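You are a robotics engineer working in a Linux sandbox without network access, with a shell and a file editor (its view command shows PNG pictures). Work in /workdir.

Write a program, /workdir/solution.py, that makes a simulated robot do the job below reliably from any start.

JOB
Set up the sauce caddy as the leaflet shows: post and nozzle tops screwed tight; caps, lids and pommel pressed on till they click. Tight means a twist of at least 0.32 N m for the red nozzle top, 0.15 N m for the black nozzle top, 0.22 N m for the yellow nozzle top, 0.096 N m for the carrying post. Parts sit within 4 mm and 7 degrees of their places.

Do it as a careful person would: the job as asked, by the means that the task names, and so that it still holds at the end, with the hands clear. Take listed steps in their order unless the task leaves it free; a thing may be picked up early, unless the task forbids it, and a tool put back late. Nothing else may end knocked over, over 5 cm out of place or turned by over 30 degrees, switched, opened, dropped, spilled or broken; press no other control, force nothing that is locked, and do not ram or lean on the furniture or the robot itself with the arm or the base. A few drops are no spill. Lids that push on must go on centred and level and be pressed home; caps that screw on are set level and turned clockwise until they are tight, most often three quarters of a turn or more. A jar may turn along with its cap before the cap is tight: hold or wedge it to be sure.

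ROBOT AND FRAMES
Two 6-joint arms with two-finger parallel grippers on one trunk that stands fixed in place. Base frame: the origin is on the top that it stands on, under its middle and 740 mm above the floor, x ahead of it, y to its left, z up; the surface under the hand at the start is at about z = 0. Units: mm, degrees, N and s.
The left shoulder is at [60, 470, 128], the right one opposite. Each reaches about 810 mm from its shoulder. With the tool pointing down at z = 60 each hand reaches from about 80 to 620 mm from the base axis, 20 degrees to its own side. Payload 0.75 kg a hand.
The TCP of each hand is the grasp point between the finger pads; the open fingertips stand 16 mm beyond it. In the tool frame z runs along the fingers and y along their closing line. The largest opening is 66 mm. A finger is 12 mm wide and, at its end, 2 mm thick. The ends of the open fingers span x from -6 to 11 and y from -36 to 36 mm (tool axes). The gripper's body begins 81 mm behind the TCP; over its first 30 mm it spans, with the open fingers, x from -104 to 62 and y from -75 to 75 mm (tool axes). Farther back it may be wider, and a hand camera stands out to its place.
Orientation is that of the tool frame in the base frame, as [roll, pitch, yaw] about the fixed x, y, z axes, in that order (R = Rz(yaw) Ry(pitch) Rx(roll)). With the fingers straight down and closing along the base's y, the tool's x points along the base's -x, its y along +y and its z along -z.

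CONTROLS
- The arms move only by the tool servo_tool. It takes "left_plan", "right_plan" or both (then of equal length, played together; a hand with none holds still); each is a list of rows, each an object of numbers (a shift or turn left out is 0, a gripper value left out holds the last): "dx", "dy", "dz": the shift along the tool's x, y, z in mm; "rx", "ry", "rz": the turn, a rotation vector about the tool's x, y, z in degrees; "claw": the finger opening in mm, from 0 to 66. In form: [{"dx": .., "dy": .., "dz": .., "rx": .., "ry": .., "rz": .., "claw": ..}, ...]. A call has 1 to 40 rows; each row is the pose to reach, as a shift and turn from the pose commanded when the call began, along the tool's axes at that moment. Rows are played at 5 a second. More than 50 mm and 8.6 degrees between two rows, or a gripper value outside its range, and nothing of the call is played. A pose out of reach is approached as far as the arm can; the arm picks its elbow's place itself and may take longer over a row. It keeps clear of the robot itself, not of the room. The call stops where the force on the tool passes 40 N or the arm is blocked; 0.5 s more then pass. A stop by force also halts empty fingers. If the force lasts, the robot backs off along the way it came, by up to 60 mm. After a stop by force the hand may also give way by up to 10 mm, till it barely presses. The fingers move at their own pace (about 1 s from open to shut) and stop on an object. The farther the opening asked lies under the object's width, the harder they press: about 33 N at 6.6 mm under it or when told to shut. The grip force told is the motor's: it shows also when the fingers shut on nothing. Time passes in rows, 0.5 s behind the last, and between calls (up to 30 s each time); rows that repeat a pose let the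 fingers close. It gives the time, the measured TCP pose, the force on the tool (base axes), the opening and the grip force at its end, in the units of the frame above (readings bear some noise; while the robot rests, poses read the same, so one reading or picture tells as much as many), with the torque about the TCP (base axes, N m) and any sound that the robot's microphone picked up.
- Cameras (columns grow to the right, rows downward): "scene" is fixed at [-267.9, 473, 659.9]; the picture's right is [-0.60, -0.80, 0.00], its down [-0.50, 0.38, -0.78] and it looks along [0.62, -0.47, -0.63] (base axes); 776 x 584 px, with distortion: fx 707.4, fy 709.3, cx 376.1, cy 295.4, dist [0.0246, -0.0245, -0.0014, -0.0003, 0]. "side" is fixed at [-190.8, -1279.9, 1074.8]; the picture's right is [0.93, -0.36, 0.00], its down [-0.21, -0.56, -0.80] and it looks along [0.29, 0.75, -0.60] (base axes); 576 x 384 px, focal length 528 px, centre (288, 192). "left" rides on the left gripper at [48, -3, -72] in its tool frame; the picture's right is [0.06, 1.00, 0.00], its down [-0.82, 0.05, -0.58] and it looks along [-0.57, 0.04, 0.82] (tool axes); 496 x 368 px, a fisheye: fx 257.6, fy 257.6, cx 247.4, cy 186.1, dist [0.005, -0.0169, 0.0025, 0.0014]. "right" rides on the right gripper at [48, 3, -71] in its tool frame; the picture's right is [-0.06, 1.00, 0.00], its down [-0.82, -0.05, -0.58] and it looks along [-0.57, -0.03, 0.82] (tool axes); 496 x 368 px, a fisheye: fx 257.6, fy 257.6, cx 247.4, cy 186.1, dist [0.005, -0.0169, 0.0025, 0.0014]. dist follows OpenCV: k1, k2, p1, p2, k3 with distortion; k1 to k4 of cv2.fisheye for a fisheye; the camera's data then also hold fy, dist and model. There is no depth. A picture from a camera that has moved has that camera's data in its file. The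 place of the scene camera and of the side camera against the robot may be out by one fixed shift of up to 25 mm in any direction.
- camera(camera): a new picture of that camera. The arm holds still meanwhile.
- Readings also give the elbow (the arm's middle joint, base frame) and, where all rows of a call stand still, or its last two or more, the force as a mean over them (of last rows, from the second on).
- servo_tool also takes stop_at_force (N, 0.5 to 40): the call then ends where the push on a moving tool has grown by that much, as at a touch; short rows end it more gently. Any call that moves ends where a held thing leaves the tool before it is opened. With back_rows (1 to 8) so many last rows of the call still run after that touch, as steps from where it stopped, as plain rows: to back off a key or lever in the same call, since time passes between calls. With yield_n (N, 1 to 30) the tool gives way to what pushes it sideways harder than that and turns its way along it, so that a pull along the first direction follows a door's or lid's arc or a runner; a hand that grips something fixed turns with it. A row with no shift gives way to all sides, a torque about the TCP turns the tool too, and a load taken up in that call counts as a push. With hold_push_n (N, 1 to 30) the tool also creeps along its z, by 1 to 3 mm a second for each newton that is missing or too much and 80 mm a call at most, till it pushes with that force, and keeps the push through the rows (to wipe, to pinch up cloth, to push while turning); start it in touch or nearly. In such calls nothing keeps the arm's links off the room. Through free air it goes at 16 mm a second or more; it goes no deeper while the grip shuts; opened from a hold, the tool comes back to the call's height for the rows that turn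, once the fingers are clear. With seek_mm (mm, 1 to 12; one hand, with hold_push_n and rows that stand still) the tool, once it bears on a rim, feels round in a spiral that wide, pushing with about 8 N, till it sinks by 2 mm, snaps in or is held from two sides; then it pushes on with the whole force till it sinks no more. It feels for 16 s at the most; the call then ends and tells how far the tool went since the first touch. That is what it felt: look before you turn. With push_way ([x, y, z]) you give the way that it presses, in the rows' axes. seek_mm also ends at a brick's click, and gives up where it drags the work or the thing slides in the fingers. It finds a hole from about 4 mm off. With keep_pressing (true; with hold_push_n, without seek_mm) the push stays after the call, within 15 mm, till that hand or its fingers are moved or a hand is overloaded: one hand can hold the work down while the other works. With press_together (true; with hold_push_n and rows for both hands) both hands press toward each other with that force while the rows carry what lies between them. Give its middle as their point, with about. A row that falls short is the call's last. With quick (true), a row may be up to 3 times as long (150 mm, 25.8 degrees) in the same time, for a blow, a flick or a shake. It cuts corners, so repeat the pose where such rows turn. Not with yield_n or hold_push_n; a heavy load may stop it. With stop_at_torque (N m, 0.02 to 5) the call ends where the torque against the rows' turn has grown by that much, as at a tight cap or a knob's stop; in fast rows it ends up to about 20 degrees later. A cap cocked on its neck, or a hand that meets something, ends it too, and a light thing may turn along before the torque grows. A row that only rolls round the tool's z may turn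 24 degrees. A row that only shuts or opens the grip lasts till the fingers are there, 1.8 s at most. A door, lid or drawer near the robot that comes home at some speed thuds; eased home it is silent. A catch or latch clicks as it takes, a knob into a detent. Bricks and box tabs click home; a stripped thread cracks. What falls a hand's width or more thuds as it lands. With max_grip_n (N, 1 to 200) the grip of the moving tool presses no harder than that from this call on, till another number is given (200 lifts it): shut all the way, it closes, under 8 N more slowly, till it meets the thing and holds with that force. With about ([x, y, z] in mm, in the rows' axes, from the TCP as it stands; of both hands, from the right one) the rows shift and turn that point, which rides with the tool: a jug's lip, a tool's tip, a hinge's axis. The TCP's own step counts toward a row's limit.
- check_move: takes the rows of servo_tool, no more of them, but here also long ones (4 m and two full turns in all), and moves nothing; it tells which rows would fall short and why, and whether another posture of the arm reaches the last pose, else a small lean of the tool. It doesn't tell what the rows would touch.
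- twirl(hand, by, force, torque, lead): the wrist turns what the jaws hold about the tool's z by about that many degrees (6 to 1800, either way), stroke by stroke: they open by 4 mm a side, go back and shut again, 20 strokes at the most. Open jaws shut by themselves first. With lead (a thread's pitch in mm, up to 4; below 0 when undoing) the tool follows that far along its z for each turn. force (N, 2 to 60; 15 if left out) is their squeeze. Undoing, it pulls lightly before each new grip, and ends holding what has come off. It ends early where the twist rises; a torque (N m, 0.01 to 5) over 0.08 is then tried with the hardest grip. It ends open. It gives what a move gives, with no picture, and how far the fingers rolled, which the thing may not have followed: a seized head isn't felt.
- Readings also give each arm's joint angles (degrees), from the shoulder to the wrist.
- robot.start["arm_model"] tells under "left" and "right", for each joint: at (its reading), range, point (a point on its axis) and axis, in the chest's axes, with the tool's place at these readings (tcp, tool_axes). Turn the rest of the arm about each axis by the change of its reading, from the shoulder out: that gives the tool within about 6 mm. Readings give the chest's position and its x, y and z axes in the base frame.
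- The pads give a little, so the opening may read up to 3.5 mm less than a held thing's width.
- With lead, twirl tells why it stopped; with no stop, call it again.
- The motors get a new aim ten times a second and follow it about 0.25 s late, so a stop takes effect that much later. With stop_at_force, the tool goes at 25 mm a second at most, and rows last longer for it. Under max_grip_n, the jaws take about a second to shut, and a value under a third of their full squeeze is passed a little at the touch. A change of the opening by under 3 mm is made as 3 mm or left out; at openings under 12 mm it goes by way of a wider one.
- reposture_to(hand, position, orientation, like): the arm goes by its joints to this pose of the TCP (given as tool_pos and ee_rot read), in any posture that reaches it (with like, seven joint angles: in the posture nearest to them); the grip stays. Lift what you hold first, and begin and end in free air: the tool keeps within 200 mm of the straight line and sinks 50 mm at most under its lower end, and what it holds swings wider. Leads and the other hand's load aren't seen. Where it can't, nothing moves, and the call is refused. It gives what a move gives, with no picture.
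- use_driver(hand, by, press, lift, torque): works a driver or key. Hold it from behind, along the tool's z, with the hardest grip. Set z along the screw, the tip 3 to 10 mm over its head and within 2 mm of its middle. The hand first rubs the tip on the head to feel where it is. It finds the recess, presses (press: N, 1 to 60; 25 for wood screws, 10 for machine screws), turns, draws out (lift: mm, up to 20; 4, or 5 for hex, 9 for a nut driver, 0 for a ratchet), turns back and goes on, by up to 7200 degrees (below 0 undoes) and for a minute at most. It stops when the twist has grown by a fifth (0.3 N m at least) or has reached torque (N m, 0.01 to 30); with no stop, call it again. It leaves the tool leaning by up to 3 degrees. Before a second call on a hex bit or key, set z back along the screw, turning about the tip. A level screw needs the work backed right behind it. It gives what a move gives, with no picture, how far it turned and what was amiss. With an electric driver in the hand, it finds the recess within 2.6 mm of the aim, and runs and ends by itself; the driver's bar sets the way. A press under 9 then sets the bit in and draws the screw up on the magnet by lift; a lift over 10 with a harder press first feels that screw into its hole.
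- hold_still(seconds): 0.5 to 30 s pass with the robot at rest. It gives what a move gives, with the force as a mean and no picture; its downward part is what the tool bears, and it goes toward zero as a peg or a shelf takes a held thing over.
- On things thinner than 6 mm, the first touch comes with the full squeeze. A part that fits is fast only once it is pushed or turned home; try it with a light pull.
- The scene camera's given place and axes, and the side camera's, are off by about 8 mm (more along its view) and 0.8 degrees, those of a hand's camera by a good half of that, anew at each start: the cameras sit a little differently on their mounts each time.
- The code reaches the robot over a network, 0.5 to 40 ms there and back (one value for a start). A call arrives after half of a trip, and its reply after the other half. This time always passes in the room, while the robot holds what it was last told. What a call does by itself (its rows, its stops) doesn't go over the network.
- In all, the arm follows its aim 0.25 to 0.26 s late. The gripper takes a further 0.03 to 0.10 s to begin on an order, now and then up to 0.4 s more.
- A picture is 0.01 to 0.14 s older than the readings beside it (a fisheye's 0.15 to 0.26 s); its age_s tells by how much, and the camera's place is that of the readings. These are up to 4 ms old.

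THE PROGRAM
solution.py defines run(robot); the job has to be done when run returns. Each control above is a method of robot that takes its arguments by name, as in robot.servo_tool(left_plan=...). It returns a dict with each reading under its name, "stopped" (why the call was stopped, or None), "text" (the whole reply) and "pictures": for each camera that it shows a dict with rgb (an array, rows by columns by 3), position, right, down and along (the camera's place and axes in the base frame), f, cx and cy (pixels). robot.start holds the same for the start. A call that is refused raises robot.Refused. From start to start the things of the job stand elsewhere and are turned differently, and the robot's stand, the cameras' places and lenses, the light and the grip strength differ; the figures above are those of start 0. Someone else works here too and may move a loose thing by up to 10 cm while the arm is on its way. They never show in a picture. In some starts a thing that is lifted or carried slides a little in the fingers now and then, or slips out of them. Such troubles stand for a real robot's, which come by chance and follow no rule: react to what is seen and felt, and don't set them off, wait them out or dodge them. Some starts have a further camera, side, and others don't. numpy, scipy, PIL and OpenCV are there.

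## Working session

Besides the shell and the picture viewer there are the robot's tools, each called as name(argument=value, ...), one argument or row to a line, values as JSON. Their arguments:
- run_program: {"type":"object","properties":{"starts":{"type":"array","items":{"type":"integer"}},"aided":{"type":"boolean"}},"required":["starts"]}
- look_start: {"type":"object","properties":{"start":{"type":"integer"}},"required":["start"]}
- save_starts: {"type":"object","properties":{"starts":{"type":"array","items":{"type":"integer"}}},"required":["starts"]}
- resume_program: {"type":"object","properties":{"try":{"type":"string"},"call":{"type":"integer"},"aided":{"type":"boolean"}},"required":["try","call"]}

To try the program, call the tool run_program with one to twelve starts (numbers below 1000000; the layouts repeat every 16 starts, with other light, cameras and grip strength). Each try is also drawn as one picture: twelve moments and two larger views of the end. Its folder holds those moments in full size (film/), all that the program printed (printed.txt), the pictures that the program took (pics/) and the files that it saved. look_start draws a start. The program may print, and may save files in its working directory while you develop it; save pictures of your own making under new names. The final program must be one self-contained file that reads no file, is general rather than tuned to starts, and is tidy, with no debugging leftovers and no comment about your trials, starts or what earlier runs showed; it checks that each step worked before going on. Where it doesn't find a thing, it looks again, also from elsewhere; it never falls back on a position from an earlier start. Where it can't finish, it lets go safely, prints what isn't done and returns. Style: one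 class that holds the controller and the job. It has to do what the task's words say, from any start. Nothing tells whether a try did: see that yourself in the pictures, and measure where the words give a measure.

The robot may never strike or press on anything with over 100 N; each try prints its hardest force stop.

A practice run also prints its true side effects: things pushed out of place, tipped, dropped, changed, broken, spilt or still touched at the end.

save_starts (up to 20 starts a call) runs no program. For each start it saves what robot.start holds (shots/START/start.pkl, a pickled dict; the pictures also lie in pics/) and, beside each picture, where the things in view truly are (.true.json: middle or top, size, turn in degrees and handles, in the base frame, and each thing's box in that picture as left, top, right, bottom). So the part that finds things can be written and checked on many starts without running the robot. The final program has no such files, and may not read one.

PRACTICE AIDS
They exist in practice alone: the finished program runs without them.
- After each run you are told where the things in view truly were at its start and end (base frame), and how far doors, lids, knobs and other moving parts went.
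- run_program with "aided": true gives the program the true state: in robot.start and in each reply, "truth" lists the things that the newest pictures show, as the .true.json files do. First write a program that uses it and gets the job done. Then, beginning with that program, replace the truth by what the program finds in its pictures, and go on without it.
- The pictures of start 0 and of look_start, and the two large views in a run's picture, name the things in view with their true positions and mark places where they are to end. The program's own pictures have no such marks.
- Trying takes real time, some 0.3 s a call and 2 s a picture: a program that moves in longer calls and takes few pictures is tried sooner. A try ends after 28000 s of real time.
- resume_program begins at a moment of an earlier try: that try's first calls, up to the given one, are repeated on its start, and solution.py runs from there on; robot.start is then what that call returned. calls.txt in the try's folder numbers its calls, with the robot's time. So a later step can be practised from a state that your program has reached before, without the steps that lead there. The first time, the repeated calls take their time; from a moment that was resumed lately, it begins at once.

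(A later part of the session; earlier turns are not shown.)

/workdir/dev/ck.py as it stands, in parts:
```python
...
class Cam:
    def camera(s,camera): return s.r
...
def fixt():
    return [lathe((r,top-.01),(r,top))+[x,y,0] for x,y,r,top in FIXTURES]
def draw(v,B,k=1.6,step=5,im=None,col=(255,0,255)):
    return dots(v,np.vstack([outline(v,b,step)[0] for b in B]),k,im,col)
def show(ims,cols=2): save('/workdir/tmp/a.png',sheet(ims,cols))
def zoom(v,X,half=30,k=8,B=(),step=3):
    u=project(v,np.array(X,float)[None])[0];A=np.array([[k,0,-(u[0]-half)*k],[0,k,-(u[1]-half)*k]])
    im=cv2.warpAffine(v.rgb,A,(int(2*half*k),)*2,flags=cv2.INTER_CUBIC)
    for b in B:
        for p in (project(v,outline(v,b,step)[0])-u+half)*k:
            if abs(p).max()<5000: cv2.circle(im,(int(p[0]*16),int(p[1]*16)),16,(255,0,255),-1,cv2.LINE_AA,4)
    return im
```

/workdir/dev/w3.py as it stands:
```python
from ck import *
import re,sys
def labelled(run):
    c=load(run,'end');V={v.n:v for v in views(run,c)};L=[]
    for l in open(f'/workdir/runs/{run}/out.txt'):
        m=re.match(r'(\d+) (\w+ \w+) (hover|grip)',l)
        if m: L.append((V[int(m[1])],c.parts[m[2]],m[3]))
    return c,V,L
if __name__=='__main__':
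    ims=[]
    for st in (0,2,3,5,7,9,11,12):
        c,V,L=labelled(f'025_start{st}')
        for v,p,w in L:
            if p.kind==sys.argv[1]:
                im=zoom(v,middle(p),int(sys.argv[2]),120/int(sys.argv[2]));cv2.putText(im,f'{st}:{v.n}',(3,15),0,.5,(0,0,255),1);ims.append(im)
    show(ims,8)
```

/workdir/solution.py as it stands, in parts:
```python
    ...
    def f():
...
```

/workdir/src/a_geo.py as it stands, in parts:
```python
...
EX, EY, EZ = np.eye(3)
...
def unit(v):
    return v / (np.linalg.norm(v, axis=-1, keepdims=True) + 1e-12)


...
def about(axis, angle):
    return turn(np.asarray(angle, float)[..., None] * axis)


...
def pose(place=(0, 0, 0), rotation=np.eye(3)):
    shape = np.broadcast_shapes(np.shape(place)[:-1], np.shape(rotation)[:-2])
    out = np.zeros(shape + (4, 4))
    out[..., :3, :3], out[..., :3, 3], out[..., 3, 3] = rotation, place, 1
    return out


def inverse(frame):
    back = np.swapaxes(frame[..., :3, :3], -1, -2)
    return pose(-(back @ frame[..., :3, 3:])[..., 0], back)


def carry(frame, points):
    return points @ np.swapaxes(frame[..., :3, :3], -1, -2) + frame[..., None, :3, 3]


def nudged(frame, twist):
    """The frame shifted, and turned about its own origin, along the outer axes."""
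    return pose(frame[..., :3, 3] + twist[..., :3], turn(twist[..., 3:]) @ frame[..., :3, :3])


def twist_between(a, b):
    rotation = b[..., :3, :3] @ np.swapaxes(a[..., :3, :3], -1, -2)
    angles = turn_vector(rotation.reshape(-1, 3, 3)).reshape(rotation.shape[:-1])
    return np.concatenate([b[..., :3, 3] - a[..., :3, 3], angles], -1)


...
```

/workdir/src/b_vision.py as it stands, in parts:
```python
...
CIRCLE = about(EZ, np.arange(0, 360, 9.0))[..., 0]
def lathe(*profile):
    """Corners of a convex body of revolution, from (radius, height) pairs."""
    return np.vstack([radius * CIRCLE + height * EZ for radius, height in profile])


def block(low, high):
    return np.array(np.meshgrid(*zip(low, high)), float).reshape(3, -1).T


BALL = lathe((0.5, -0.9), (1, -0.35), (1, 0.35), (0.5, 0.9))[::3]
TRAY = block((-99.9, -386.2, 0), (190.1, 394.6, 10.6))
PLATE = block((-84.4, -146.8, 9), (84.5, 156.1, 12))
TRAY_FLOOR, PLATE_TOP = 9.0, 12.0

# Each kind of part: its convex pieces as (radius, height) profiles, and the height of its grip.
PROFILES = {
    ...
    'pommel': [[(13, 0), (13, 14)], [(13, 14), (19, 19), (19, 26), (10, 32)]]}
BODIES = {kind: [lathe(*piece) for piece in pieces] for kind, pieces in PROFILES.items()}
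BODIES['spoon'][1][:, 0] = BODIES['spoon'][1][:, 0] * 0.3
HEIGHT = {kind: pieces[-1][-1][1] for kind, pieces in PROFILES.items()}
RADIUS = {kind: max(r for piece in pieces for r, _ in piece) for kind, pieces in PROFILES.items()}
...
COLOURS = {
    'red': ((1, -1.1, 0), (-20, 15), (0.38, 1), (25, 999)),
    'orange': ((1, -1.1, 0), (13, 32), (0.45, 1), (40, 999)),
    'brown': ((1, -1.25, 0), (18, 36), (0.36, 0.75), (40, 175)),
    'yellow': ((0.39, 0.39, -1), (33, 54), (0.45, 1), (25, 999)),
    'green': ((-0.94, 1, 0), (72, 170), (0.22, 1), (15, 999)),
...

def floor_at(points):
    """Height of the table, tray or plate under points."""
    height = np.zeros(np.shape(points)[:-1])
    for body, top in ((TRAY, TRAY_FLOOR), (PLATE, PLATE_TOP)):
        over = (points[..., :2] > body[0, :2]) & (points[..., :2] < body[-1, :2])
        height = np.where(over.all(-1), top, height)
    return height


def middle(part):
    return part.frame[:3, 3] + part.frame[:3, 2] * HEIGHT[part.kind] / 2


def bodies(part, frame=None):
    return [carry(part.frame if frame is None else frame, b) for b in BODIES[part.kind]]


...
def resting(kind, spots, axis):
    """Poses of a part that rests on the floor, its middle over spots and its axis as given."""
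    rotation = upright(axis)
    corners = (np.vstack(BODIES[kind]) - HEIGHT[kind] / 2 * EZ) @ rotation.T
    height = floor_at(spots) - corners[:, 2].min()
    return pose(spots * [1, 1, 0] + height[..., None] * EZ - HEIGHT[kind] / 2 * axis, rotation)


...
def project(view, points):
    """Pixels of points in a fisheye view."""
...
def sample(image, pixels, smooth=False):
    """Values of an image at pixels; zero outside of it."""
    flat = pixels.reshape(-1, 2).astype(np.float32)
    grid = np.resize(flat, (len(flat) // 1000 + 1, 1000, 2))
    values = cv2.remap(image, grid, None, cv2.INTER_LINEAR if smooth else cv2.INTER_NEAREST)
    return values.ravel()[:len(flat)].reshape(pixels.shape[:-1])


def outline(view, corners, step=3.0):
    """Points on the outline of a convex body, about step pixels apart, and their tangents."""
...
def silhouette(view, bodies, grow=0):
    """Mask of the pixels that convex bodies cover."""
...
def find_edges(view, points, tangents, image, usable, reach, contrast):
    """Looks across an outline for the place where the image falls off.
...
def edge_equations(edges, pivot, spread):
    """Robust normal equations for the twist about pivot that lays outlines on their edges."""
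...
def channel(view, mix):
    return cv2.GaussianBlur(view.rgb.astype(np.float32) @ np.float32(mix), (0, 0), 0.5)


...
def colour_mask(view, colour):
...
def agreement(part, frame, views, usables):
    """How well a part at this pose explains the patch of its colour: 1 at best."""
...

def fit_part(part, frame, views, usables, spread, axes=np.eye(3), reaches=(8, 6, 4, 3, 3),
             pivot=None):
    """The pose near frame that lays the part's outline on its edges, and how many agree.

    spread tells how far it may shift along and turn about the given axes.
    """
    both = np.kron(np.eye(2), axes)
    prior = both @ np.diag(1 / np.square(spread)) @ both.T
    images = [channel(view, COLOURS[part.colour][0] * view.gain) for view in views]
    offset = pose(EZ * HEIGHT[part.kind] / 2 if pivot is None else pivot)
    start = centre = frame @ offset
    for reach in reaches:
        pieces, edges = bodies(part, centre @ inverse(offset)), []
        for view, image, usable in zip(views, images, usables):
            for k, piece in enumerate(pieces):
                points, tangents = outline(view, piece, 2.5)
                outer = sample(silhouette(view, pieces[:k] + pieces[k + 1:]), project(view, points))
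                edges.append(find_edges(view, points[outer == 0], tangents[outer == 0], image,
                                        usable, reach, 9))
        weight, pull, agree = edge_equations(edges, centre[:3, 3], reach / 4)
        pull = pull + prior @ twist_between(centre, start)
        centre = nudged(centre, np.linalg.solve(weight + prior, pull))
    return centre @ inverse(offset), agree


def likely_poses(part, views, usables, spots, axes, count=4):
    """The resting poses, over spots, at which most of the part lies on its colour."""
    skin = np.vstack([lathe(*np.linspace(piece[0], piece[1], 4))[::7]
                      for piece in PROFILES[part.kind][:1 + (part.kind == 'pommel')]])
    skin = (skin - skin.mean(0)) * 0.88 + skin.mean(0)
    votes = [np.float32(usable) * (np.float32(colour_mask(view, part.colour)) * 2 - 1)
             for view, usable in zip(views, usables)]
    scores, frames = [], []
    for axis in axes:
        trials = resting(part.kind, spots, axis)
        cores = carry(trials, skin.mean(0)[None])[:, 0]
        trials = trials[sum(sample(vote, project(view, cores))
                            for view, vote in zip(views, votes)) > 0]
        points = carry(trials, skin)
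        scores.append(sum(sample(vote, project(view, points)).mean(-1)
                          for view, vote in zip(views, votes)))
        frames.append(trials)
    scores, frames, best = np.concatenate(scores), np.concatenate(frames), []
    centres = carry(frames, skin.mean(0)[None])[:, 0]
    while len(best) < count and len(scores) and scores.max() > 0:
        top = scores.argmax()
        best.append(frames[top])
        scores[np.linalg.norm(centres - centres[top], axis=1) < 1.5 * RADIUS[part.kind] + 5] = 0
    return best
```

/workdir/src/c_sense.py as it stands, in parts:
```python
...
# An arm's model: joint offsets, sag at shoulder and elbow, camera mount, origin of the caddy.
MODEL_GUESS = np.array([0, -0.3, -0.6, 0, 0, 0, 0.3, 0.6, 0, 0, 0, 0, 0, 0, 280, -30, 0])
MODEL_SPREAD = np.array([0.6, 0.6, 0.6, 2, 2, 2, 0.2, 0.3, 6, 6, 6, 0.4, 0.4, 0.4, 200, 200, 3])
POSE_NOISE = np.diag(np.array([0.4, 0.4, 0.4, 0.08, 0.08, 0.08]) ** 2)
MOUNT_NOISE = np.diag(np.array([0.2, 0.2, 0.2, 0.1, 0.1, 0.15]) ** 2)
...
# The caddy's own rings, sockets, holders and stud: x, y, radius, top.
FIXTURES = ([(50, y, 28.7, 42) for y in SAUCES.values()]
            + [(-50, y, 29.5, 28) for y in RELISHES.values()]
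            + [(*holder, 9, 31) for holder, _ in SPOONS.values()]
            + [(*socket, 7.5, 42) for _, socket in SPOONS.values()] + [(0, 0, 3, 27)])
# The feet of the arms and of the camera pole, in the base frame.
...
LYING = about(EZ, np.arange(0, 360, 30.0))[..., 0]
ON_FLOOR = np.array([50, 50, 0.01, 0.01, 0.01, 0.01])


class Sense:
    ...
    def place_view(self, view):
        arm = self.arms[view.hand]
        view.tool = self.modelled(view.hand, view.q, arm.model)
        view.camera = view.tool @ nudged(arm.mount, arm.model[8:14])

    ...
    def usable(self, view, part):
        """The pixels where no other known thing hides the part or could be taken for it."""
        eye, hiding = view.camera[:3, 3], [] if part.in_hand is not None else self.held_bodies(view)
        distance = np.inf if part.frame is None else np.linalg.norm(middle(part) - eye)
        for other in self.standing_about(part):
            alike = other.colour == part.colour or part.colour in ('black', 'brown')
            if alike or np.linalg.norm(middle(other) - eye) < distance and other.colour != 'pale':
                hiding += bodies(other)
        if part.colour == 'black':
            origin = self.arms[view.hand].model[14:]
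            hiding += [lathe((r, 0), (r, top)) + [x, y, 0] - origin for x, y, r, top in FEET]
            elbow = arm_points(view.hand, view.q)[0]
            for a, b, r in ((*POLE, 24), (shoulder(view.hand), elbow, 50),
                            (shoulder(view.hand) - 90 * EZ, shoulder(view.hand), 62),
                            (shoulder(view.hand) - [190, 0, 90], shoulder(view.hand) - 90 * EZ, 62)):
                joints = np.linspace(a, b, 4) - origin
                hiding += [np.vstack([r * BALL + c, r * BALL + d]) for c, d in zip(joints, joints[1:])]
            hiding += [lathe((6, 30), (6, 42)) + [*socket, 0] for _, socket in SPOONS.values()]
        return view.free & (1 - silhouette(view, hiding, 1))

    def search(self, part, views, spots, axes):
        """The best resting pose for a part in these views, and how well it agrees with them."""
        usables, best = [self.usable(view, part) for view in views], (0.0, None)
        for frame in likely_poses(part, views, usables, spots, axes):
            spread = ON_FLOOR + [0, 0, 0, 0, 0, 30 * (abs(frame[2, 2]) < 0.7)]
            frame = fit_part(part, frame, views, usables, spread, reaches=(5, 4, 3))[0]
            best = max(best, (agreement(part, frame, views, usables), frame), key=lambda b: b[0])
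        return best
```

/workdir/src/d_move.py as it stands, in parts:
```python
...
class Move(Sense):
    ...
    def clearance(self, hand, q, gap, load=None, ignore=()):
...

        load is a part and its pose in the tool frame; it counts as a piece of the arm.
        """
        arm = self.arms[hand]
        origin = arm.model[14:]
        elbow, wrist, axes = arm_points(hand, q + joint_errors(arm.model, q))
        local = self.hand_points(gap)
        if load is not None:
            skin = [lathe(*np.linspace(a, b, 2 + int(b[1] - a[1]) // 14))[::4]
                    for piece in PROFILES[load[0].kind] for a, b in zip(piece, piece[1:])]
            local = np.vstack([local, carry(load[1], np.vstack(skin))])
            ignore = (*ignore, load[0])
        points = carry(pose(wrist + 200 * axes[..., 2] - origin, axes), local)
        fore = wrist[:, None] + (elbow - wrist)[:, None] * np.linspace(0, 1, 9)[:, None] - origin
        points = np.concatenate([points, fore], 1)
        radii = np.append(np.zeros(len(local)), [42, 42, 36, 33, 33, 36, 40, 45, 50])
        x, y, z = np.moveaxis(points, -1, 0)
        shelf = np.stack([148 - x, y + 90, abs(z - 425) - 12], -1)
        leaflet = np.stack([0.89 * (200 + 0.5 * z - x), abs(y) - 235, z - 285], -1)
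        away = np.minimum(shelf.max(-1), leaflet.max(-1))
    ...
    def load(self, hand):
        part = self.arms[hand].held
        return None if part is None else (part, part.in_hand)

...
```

```bash
cd /workdir; python - <<'E'
s=open('src/b_vision.py').read()
s=s.replace("TRAY = block((-99.9, -386.2, 0), (190.1, 394.6, 10.6))\nPLATE = block((-84.4, -146.8, 9), (84.5, 156.1, 12))\nTRAY_FLOOR, PLATE_TOP = 9.0, 12.0",
"TRAY = block((-99.8, -385.0, 2.6), (189.9, 394.7, 11.6))\nPLATE = block((-84.7, -146.6, 14), (84.7, 156.7, 14))\nTRAY_FLOOR, PLATE_TOP = 9.0, 15.0")
i=s.index("# Each kind of part");j=s.index("BODIES = ")
s=s[:i]+'''# Each kind of part: its convex pieces as (radius, height) profiles.
PROFILES = {
    'post': [[(9, 0), (9, 158)], [(4.7, 158), (4.7, 171)]],
    'bottle': [[(22, 0), (23.8, 1.5), (23.8, 90), (16.3, 98.6)], [(15.8, 98), (15.8, 114)]],
    'nozzle': [[(19.6, 0), (19.9, 14.7), (18.2, 16)], [(7.9, 15.3), (3.8, 27.8)],
               [(3.8, 27.8), (3.8, 40.6), (2.4, 44)]],
    'cap': [[(7, 0), (7, 16), (5.5, 18)]],
    'pot': [[(24.6, 0), (24.9, 44)]],
    'lid': [[(28.2, 0), (28.5, 10.6), (26.7, 12)]],
    'spoon': [[(4, 0), (4, 70)], [(4, 69), (9, 75), (11, 85), (9, 95), (3, 101)]],
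    'pommel': [[(12.8, 0), (12.8, 14)], [(13, 14), (18.7, 18.3), (18.9, 27.7), (13.3, 32.8)]]}
'''+s[j:]
s=s.replace("def floor_at(points):",'''def skin(kind, step, stride):
    """Points all over a part."""
    return np.vstack([lathe(*np.linspace(a, b, 2 + int(b[1] - a[1]) // step))[::stride]
                      for piece in PROFILES[kind] for a, b in zip(piece, piece[1:])])


def floor_at(points):''')
s=s.replace("""    skin = np.vstack([lathe(*np.linspace(piece[0], piece[1], 4))[::7]
                      for piece in PROFILES[part.kind][:1 + (part.kind == 'pommel')]])
    skin = (skin - skin.mean(0)) * 0.88 + skin.mean(0)
""","""    hull = skin(part.kind, 30, 11)
    hull = hull[np.hypot(hull[:, 0], hull[:, 1]) > 0.6 * RADIUS[part.kind]]
    hull = (hull - hull.mean(0)) * 0.88 + hull.mean(0)
""").replace("skin.mean(0)[None]","hull.mean(0)[None]").replace("carry(trials, skin)","carry(trials, hull)")
open('src/b_vision.py','w').write(s)
s=open('src/d_move.py').read()
s=s.replace("""            skin = [lathe(*np.linspace(a, b, 2 + int(b[1] - a[1]) // 14))[::4]
                    for piece in PROFILES[load[0].kind] for a, b in zip(piece, piece[1:])]
            local = np.vstack([local, carry(load[1], np.vstack(skin))])
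""","""            local = np.vstack([local, carry(load[1], skin(load[0].kind, 14, 4))])
""")
open('src/d_move.py','w').write(s)
s=open('src/c_sense.py').read()
s=s.replace("[0, -0.3, -0.6, 0, 0, 0, 0.3, 0.6, 0,","[0, 0, 0, 0, 0, 0, 0.04, 0.04, 0,").replace("[0.6, 0.6, 0.6, 2, 2, 2, 0.2, 0.3, 6, 6, 6, 0.4, 0.4, 0.4, 200, 200, 3]","[0.8, 0.4, 0.4, 2.5, 2, 2.5, 0.1, 0.15, 6, 6, 6, 0.4, 0.4, 0.4, 200, 200, 1.5]")
s=s.replace("[0.4, 0.4, 0.4, 0.08, 0.08, 0.08]","[0.35, 0.35, 0.35, 0.07, 0.07, 0.07]")
open('src/c_sense.py','w').write(s)
E
cd dev; cat > w4.py <<'E'
from ck import *
R=pickle.load(open('/workdir/tmp/ba2.pkl','rb'))
def near(X,n,dmax=400):
    L=[]
    for c,V in R:
        for v in V:
            u=project(v,np.array(X,float)[None]);d=np.linalg.norm(v.camera[:3,3]-X)
            if all(sample(v.free,u+o)[0] for o in([0,0],[15,15],[-15,15],[0,-15])) and (X-v.camera[:3,3])@v.camera[:3,2]>0 and d<dmax: L.append((d,v))
    return [v for d,v in sorted(L,key=lambda a:a[0])[:n]]
if __name__=='__main__':
    ims=[]
    for X,half,B in(((0,-118,42),20,[lathe((r,42-.01),(r,42))+[0,-118,0] for r in(7.5,)]),((50,40,42),48,fixt()),((-50,40,28),48,fixt()),((150,65,60),70,[b+[150,65,9] for b in BODIES['spoon']]+fixt()),((150,-55,150),60,[b+[150,-55,9] for b in BODIES['post']])):
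        ims+=[zoom(v,X,half,190/half,B,3) for v in near(np.array(X,float),10)[::2]]
    show(ims,5)
E
python w4.py
```

```text
(no output)
```

View /workdir/tmp/a.png

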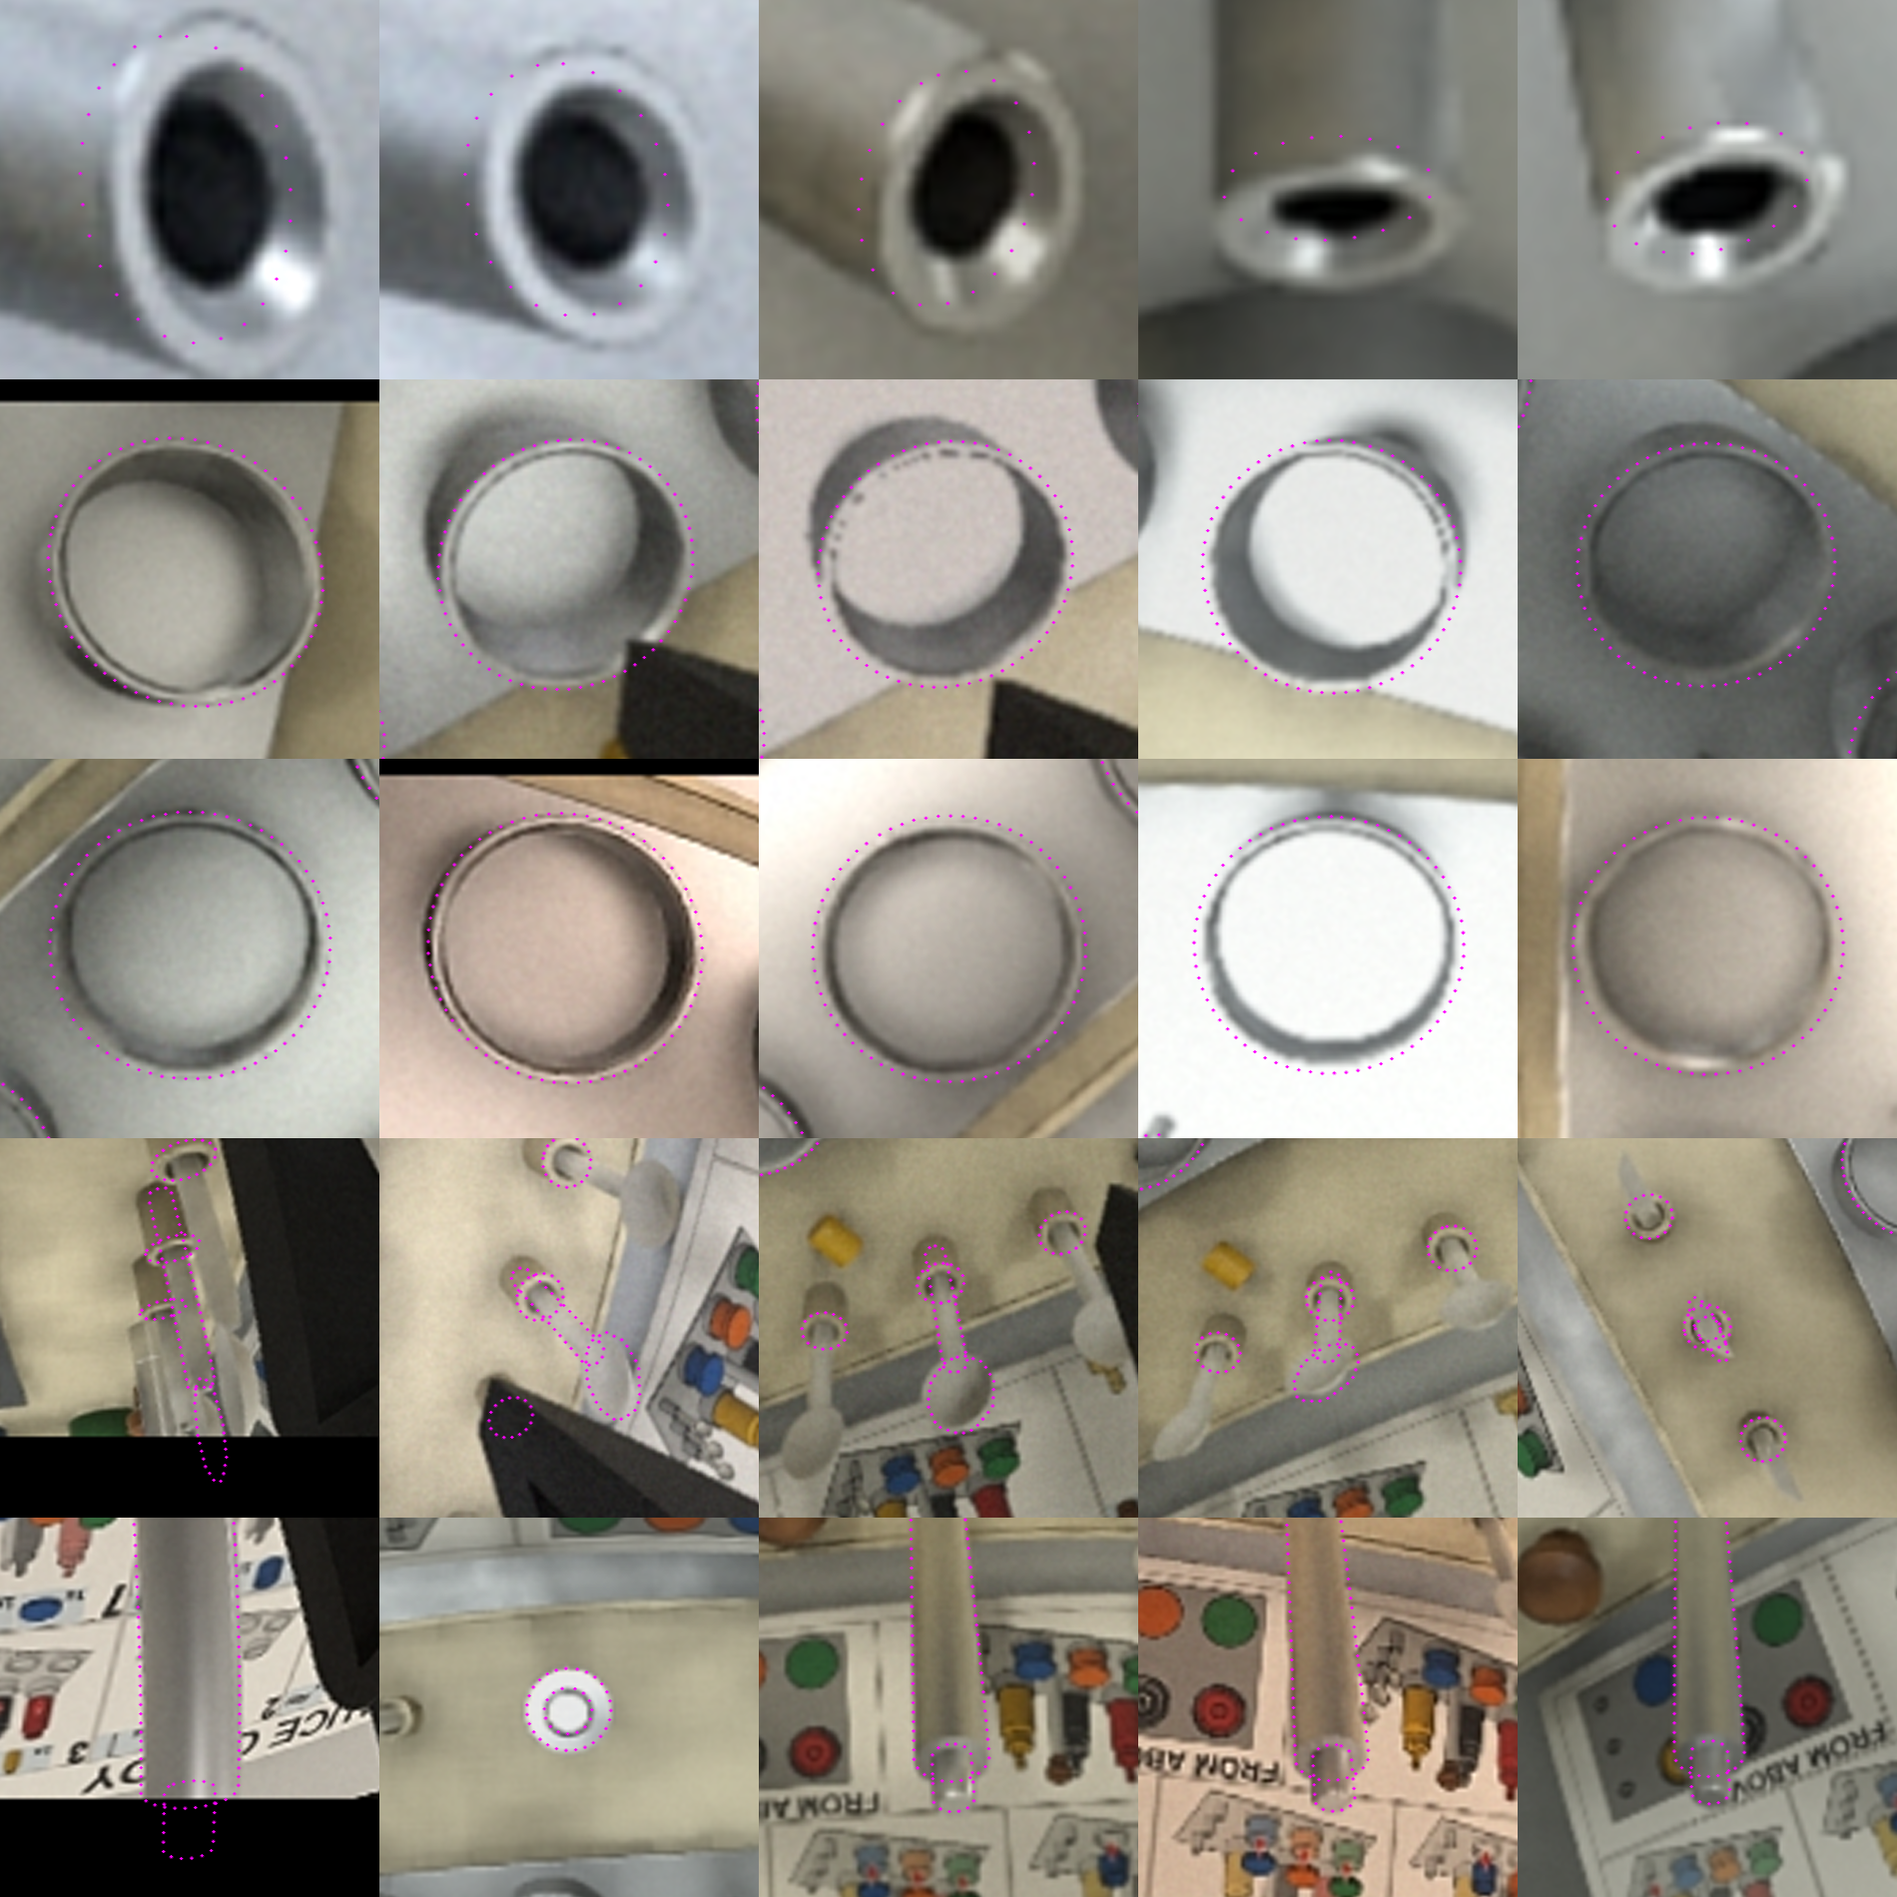

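```bash
cd /workdir; python - <<'E'
s=open('src/b_vision.py').read()
i=s.index("def fit_part(");j=s.index("def likely_poses")
s=s[:i]+'''def outer_outline(view, pieces, step):
    """The outline of several convex pieces together."""
    outlines = []
    for k, piece in enumerate(pieces):
        points, tangents = outline(view, piece, step)
        outer = sample(silhouette(view, pieces[:k] + pieces[k + 1:]), project(view, points)) == 0
        outlines.append((points[outer], tangents[outer]))
    return [np.vstack(column) for column in zip(*outlines)]


def best_trial(part, trials, views, usables):
    """Of poses that lie close together, the one whose outline best encloses the part's colour."""
    frame, scores = trials[len(trials) // 2], np.zeros(len(trials))
    for view, usable in zip(views, usables):
        points, tangents = outer_outline(view, bodies(part, frame), 3.0)
        if len(points) > 8:
            chosen = np.linspace(0, len(points) - 1, min(len(points), 70)).astype(int)
            points, rays = points[chosen], points[chosen] - view.camera[:3, 3]
            pixel = np.linalg.norm(rays, axis=1)[:, None] / view.focus[0]
            outward = unit(np.cross(tangents[chosen], rays)) * np.maximum(0.9, 1.2 * pixel)
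            vote = np.float32(usable) * (np.float32(colour_mask(view, part.colour)) * 2 - 1)
            for out in (-2.5, -1, 1, 2.5):
                probes = carry(trials @ inverse(frame), points + out * outward)
                scores -= np.sign(out) * sample(vote, project(view, probes)).mean(1) / 4
    return scores.max(), trials[scores.argmax()]


def fit_part(part, frame, views, usables, spread, axes=np.eye(3), reaches=(6, 4, 3, 3), pivot=None):
    """The pose near frame that lays the part's outline on its edges, and the share that agrees.

    spread tells how far it may shift along and turn about the given axes.
    """
    both = np.kron(np.eye(2), axes)
    prior = both @ np.diag(1 / np.square(spread)) @ both.T
    images = [channel(view, COLOURS[part.colour][0] * view.gain) for view in views]
    offset = pose(EZ * HEIGHT[part.kind] / 2 if pivot is None else pivot)
    start = centre = frame @ offset
    for reach in reaches:
        pieces, edges, seen = bodies(part, centre @ inverse(offset)), [], 0
        for view, image, usable in zip(views, images, usables):
            points, tangents = outer_outline(view, pieces, 2.5)
            edges.append(find_edges(view, points, tangents, image, usable, reach, 7))
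            seen += np.count_nonzero(sample(cv2.erode(usable, np.ones((5, 5))), project(view, points)))
        weight, pull, agree = edge_equations(edges, centre[:3, 3], reach / 4)
        pull = pull + prior @ twist_between(centre, start)
        centre = nudged(centre, np.linalg.solve(weight + prior, pull))
    return centre @ inverse(offset), agree / (seen + 5)


def end_facing(part, frame, view):
    """How squarely the camera sees an end of a cap, and whether it is the pose's open end."""
    cosine = frame[:3, 2] @ unit(view.camera[:3, 3] - carry(frame, 9 * EZ[None])[0])
    end = carry(frame, (cosine > 0) * HEIGHT[part.kind] * EZ[None])
    squareness = np.sign(cosine) * frame[:3, 2] @ unit(view.camera[:3, 3] - end[0])
    light = view.rgb.max(-1).astype(np.float32)
    hole, rim = (np.median(sample(light, project(view, end + radius * CIRCLE @ frame[:3, :3].T), True))
                 for radius in (2.0, 5.9))
    return squareness, cosine < 0, hole / (rim + 1)


'''+s[j:]
open('src/b_vision.py','w').write(s)
s=open('src/c_sense.py').read()
i=s.index("    def search(")
s=s[:i]+'''    def search(self, part, views, spots, axes):
        """The best resting pose for a part in these views, and how well it agrees with them."""
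        usables = [self.usable(view, part) for view in views]
        found = [self.search_near(part, views, usables, frame, [frame[:3, 2]], 9.0)
                 for frame in likely_poses(part, views, usables, spots, axes)]
        return max(found, key=first, default=(0.0, None))

    def search_near(self, part, views, usables, frame, axes, radius):
        """The same within a radius around a pose."""
        spots = carry(frame, HEIGHT[part.kind] / 2 * EZ[None]) + level_grid(radius, 1.5)
        rough = [best_trial(part, resting(part.kind, spots, axis), views, usables) for axis in axes]
        found = []
        for _, frame in sorted(rough, key=first)[-3:]:
            spread = [20, 20, 0.15, 0.01, 0.01, 30 if abs(frame[2, 2]) < 0.7 else 0.01]
            frame, share = fit_part(part, frame, views, usables, spread)
            found.append(((agreement(part, frame, views, usables) + share) / 2, frame))
        return max(found, key=first)
'''
s=s.replace("ON_FLOOR = np.array([50, 50, 0.01, 0.01, 0.01, 0.01])\n",'''

def first(pair):
    return pair[0]


def level_grid(radius, step):
    count = int(radius / step)
    return step * np.mgrid[-count:count + 1, -count:count + 1, 0:1].reshape(3, -1).T
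''')
s=s.replace("(*socket, 7.5, 42)","(*socket, 8.5, 45)").replace("lathe((6, 30), (6, 42))","lathe((6, 30), (6, 45))").replace("28.7, 42)","28.7, 43)").replace("29.5, 28)","29.5, 29)")
open('src/c_sense.py','w').write(s)
E
cd dev; cat > w5.py <<'E'
from ck import *
import re,copy
R=pickle.load(open('/workdir/tmp/ba2.pkl','rb'));rng=np.random.default_rng(0);E={};bad=[]
for st,(c,V) in zip((0,2,3,5,7,9,11,12),R):
    V={v.n:v for v in V}
    for l in open(f'/workdir/runs/025_start{st}/out.txt'):
        m=re.match(r'(\d+) (\w+ \w+) (hover|grip)',l)
        if not m or 'cap' in m[2]: continue
        v,p=V[int(m[1])],c.parts[m[2]];c.place_view(v);true=p.frame.copy();p.frame=pose(rng.uniform(-9,9,3)*[1,1,0])@true;t=time.time()
        us=c.usable(v,p);s,f=c.search_near(p,[v],[us],p.frame,[EZ],13);p.frame=true;e=f[:3,3]-true[:3,3]
        E.setdefault((p.kind,p.colour,m[3]),[]).append([np.hypot(*e[:2]),e[2],s,agreement(p,f,[v],[us]),time.time()-t])
        if np.hypot(*e[:2])>1 or s<.6: bad.append(draw(v,bodies(p,f),1.2));print(st,m[0],e,round(s,2))
for k,e in sorted(E.items()): e=np.array(e);print(k,len(e),'xy rms %.2f max %.2f z %.2f score min %.2f med %.2f agr min %.2f t %.2f'%(np.sqrt((e[:,0]**2).mean()),e[:,0].max(),e[:,1].std(),e[:,2].min(),np.median(e[:,2]),e[:,3].min(),e[:,4].mean()))
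if bad: show(bad[:9],3)
E
python w5.py
```

```text
0 103 brown pommel hover [-1.4  0.3 -0.2] 0.89
2 40 black bottle hover [-1.1 -0.6 -0.3] 0.7
2 55 yellow nozzle hover [ 0.7 -0.8  0.1] 0.95
3 91 orange lid hover [ 0.9 -0.5  0.4] 0.97
5 45 black nozzle hover [-0.2 -1.1  0.1] 0.96
5 86 orange lid hover [ 0.3 -1.   0.1] 0.97
7 71 green pot hover [0.8 0.6 0.2] 0.9
7 89 green lid grip [ 0.5 -0.1 -0.2] 0.59
9 50 black nozzle hover [ 0.3  1.  -0. ] 0.92
9 52 black nozzle grip [-0.8 -2.   0.1] 0.58
9 55 yellow nozzle hover [ 0.2 -1.3 -0.2] 0.97
11 50 black nozzle hover [-0.8  0.7 -0.2] 0.93
12 100 blue lid hover [0.9 1.  0.1] 0.89
('bottle', 'black', 'grip') 8 xy rms 0.34 max 0.64 z 0.29 score min 0.70 med 0.85 agr min 0.87 t 0.03
('bottle', 'black', 'hover') 8 xy rms 0.78 max 1.27 z 0.18 score min 0.70 med 0.92 agr min 0.84 t 0.03
('bottle', 'red', 'grip') 8 xy rms 0.37 max 0.68 z 0.37 score min 0.85 med 0.93 agr min 0.79 t 0.03
('bottle', 'red', 'hover') 8 xy rms 0.46 max 0.68 z 0.14 score min 0.85 med 0.94 agr min 0.75 t 0.03
('bottle', 'yellow', 'grip') 8 xy rms 0.26 max 0.40 z 0.27 score min 0.77 med 0.96 agr min 0.85 t 0.03
('bottle', 'yellow', 'hover') 8 xy rms 0.51 max 0.78 z 0.10 score min 0.80 med 0.96 agr min 0.90 t 0.02
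('lid', 'blue', 'hover') 8 xy rms 0.78 max 1.36 z 0.13 score min 0.86 med 0.92 agr min 0.95 t 0.02
('lid', 'green', 'grip') 8 xy rms 0.39 max 0.58 z 0.11 score min 0.59 med 0.86 agr min 0.91 t 0.02
('lid', 'green', 'hover') 8 xy rms 0.58 max 0.91 z 0.12 score min 0.83 med 0.89 agr min 0.95 t 0.02
('lid', 'orange', 'hover') 8 xy rms 0.70 max 1.07 z 0.13 score min 0.87 med 0.98 agr min 0.99 t 0.02
('nozzle', 'black', 'grip') 7 xy rms 0.89 max 2.15 z 0.09 score min 0.58 med 0.85 agr min 0.54 t 0.04
('nozzle', 'black', 'hover') 7 xy rms 0.76 max 1.09 z 0.10 score min 0.81 med 0.92 agr min 0.67 t 0.04
('nozzle', 'red', 'grip') 7 xy rms 0.49 max 0.80 z 0.20 score min 0.92 med 0.94 agr min 0.92 t 0.03
('nozzle', 'red', 'hover') 7 xy rms 0.53 max 0.81 z 0.11 score min 0.92 med 0.92 agr min 0.95 t 0.03
('nozzle', 'yellow', 'grip') 7 xy rms 0.25 max 0.36 z 0.12 score min 0.95 med 0.97 agr min 0.96 t 0.03
('nozzle', 'yellow', 'hover') 7 xy rms 0.68 max 1.30 z 0.08 score min 0.86 med 0.93 agr min 0.85 t 0.03
('pommel', 'brown', 'hover') 12 xy rms 0.59 max 1.47 z 0.09 score min 0.84 med 0.96 agr min 0.95 t 0.03
('pot', 'blue', 'grip') 8 xy rms 0.31 max 0.41 z 0.16 score min 0.83 med 0.90 agr min 0.83 t 0.02
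('pot', 'blue', 'hover') 8 xy rms 0.56 max 0.89 z 0.09 score min 0.88 med 0.92 agr min 0.90 t 0.02
('pot', 'green', 'grip') 8 xy rms 0.55 max 0.94 z 0.21 score min 0.73 med 0.89 agr min 0.83 t 0.02
('pot', 'green', 'hover') 8 xy rms 0.61 max 1.04 z 0.18 score min 0.81 med 0.90 agr min 0.76 t 0.02
('pot', 'orange', 'grip') 8 xy rms 0.35 max 0.55 z 0.29 score min 0.89 med 0.95 agr min 0.82 t 0.02
('pot', 'orange', 'hover') 8 xy rms 0.57 max 0.89 z 0.18 score min 0.87 med 0.96 agr min 0.82 t 0.02
```

```bash
cd /workdir
cd dev; cat > w6.py <<'E'
from ck import *
import re,copy
R=pickle.load(open('/workdir/tmp/ba2.pkl','rb'));ims=[]
for st,(c,V) in zip((0,2,3,5,7,9,11,12),R):
    V={v.n:v for v in V}
    for l in open(f'/workdir/runs/025_start{st}/out.txt'):
        m=re.match(r'(\d+) (\w+ cap) (hover|grip)',l)
        if not m: continue
        v,p=V[int(m[1])],c.parts[m[2]];c.place_view(v);t=time.time()
        us=c.usable(v,p);s,f=c.search_near(p,[v],[us],p.frame,[EZ,*LYING[:6]],9)
        g=f@pose([0,0,18],about(EY,180));g,sh2=fit_part(p,g,[v],[us],[20,20,.15,.01,.01,30 if abs(g[2,2])<.7 else .01])
        sq,op,ra=end_facing(p,f,v)
        print(st,m[0],'s %.2f'%s,'head %.0f z %.1f'%(np.degrees(np.arctan2(f[1,2],f[0,2])),f[2,2]),'square %.2f open %d ratio %.2f'%(sq,op,ra),'t %.2f'%(time.time()-t))
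        im=zoom(v,middle(p),40,3,bodies(p,f),4);cv2.putText(im,f'{st}:{v.n} {sq:.2f} {ra:.2f}',(3,15),0,.5,(0,0,255),1);ims.append(im)
show(ims,8)
E
python w6.py
```

```text
0 60 red cap hover s 0.89 head 59 z 0.0 square 0.23 open 1 ratio 0.85 t 0.07
0 62 red cap hover s 0.91 head 59 z -0.0 square -0.07 open 0 ratio 0.94 t 0.05
0 64 black cap hover s 0.91 head 51 z -0.0 square 0.16 open 0 ratio 0.73 t 0.06
0 66 black cap hover s 0.94 head 51 z -0.0 square 0.15 open 0 ratio 0.74 t 0.06
0 68 yellow cap hover s 0.89 head 38 z -0.0 square 0.32 open 0 ratio 0.73 t 0.05
0 70 yellow cap hover s 0.91 head 43 z 0.0 square 0.02 open 1 ratio 0.99 t 0.05
2 60 red cap hover s 0.83 head 113 z 0.0 square 0.13 open 1 ratio 0.70 t 0.05
2 62 red cap hover s 0.95 head 114 z -0.0 square -0.04 open 1 ratio 0.98 t 0.05
2 64 black cap hover s 0.92 head 130 z 0.0 square 0.37 open 1 ratio 0.21 t 0.06
2 66 black cap hover s 0.00 head 90 z 0.0 square 0.57 open 1 ratio 0.99 t 0.06
2 68 yellow cap hover s 0.85 head 18 z -0.0 square -0.06 open 1 ratio 1.06 t 0.05
3 55 red cap hover s 0.84 head 90 z 0.0 square 0.15 open 0 ratio 0.91 t 0.05
3 57 red cap hover s 0.89 head 91 z -0.0 square -0.01 open 1 ratio 0.97 t 0.05
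3 59 black cap hover s 0.94 head 127 z 0.0 square 0.66 open 0 ratio 0.54 t 0.06
3 61 black cap hover s 0.95 head 127 z 0.0 square 0.66 open 0 ratio 0.58 t 0.06
5 55 red cap hover s 0.84 head 1 z 0.0 square 0.32 open 0 ratio 0.73 t 0.05
5 57 red cap hover s 0.85 head 1 z 0.0 square 0.69 open 0 ratio 0.43 t 0.05
7 55 red cap hover s 0.87 head -45 z 1.0 square 1.00 open 0 ratio 0.13 t 0.05
7 57 red cap hover s 0.74 head 84 z 1.0 square 0.65 open 0 ratio 0.26 t 0.05
7 60 black cap hover s 0.91 head 37 z -0.0 square 0.72 open 1 ratio 0.05 t 0.06
7 62 yellow cap hover s 0.93 head 62 z -0.0 square 0.66 open 1 ratio 0.45 t 0.05
9 60 red cap hover s 0.94 head 95 z -0.0 square -0.07 open 0 ratio 0.98 t 0.05
9 63 red cap hover s 0.88 head 92 z 0.0 square 0.16 open 1 ratio 0.40 t 0.05
9 65 black cap hover s 0.90 head -4 z 0.0 square 0.09 open 1 ratio 0.79 t 0.06
9 67 black cap hover s 0.42 head 164 z 1.0 square 0.49 open 0 ratio 1.06 t 0.06
9 69 yellow cap hover s 0.84 head -5 z -0.0 square 0.23 open 0 ratio 0.88 t 0.05
11 60 red cap hover s 0.92 head 55 z 0.0 square 0.62 open 0 ratio 0.70 t 0.05
11 62 red cap hover s 0.93 head 54 z 0.0 square 0.81 open 0 ratio 0.43 t 0.05
11 64 yellow cap hover s 0.83 head 18 z 0.0 square 0.14 open 0 ratio 0.96 t 0.05
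11 66 yellow cap hover s 0.89 head 19 z -0.0 square -0.04 open 1 ratio 0.99 t 0.05
12 60 red cap hover s 0.87 head 81 z -0.0 square -0.04 open 0 ratio 0.93 t 0.05
12 62 black cap hover s 0.88 head 5 z 0.0 square 0.33 open 1 ratio 0.83 t 0.06
12 64 black cap hover s 0.92 head 5 z -0.0 square 0.55 open 1 ratio 0.90 t 0.06
12 66 yellow cap hover s 0.90 head 76 z -0.0 square -0.03 open 1 ratio 1.04 t 0.05
12 68 yellow cap hover s 0.90 head 76 z -0.0 square -0.03 open 1 ratio 1.05 t 0.05
```

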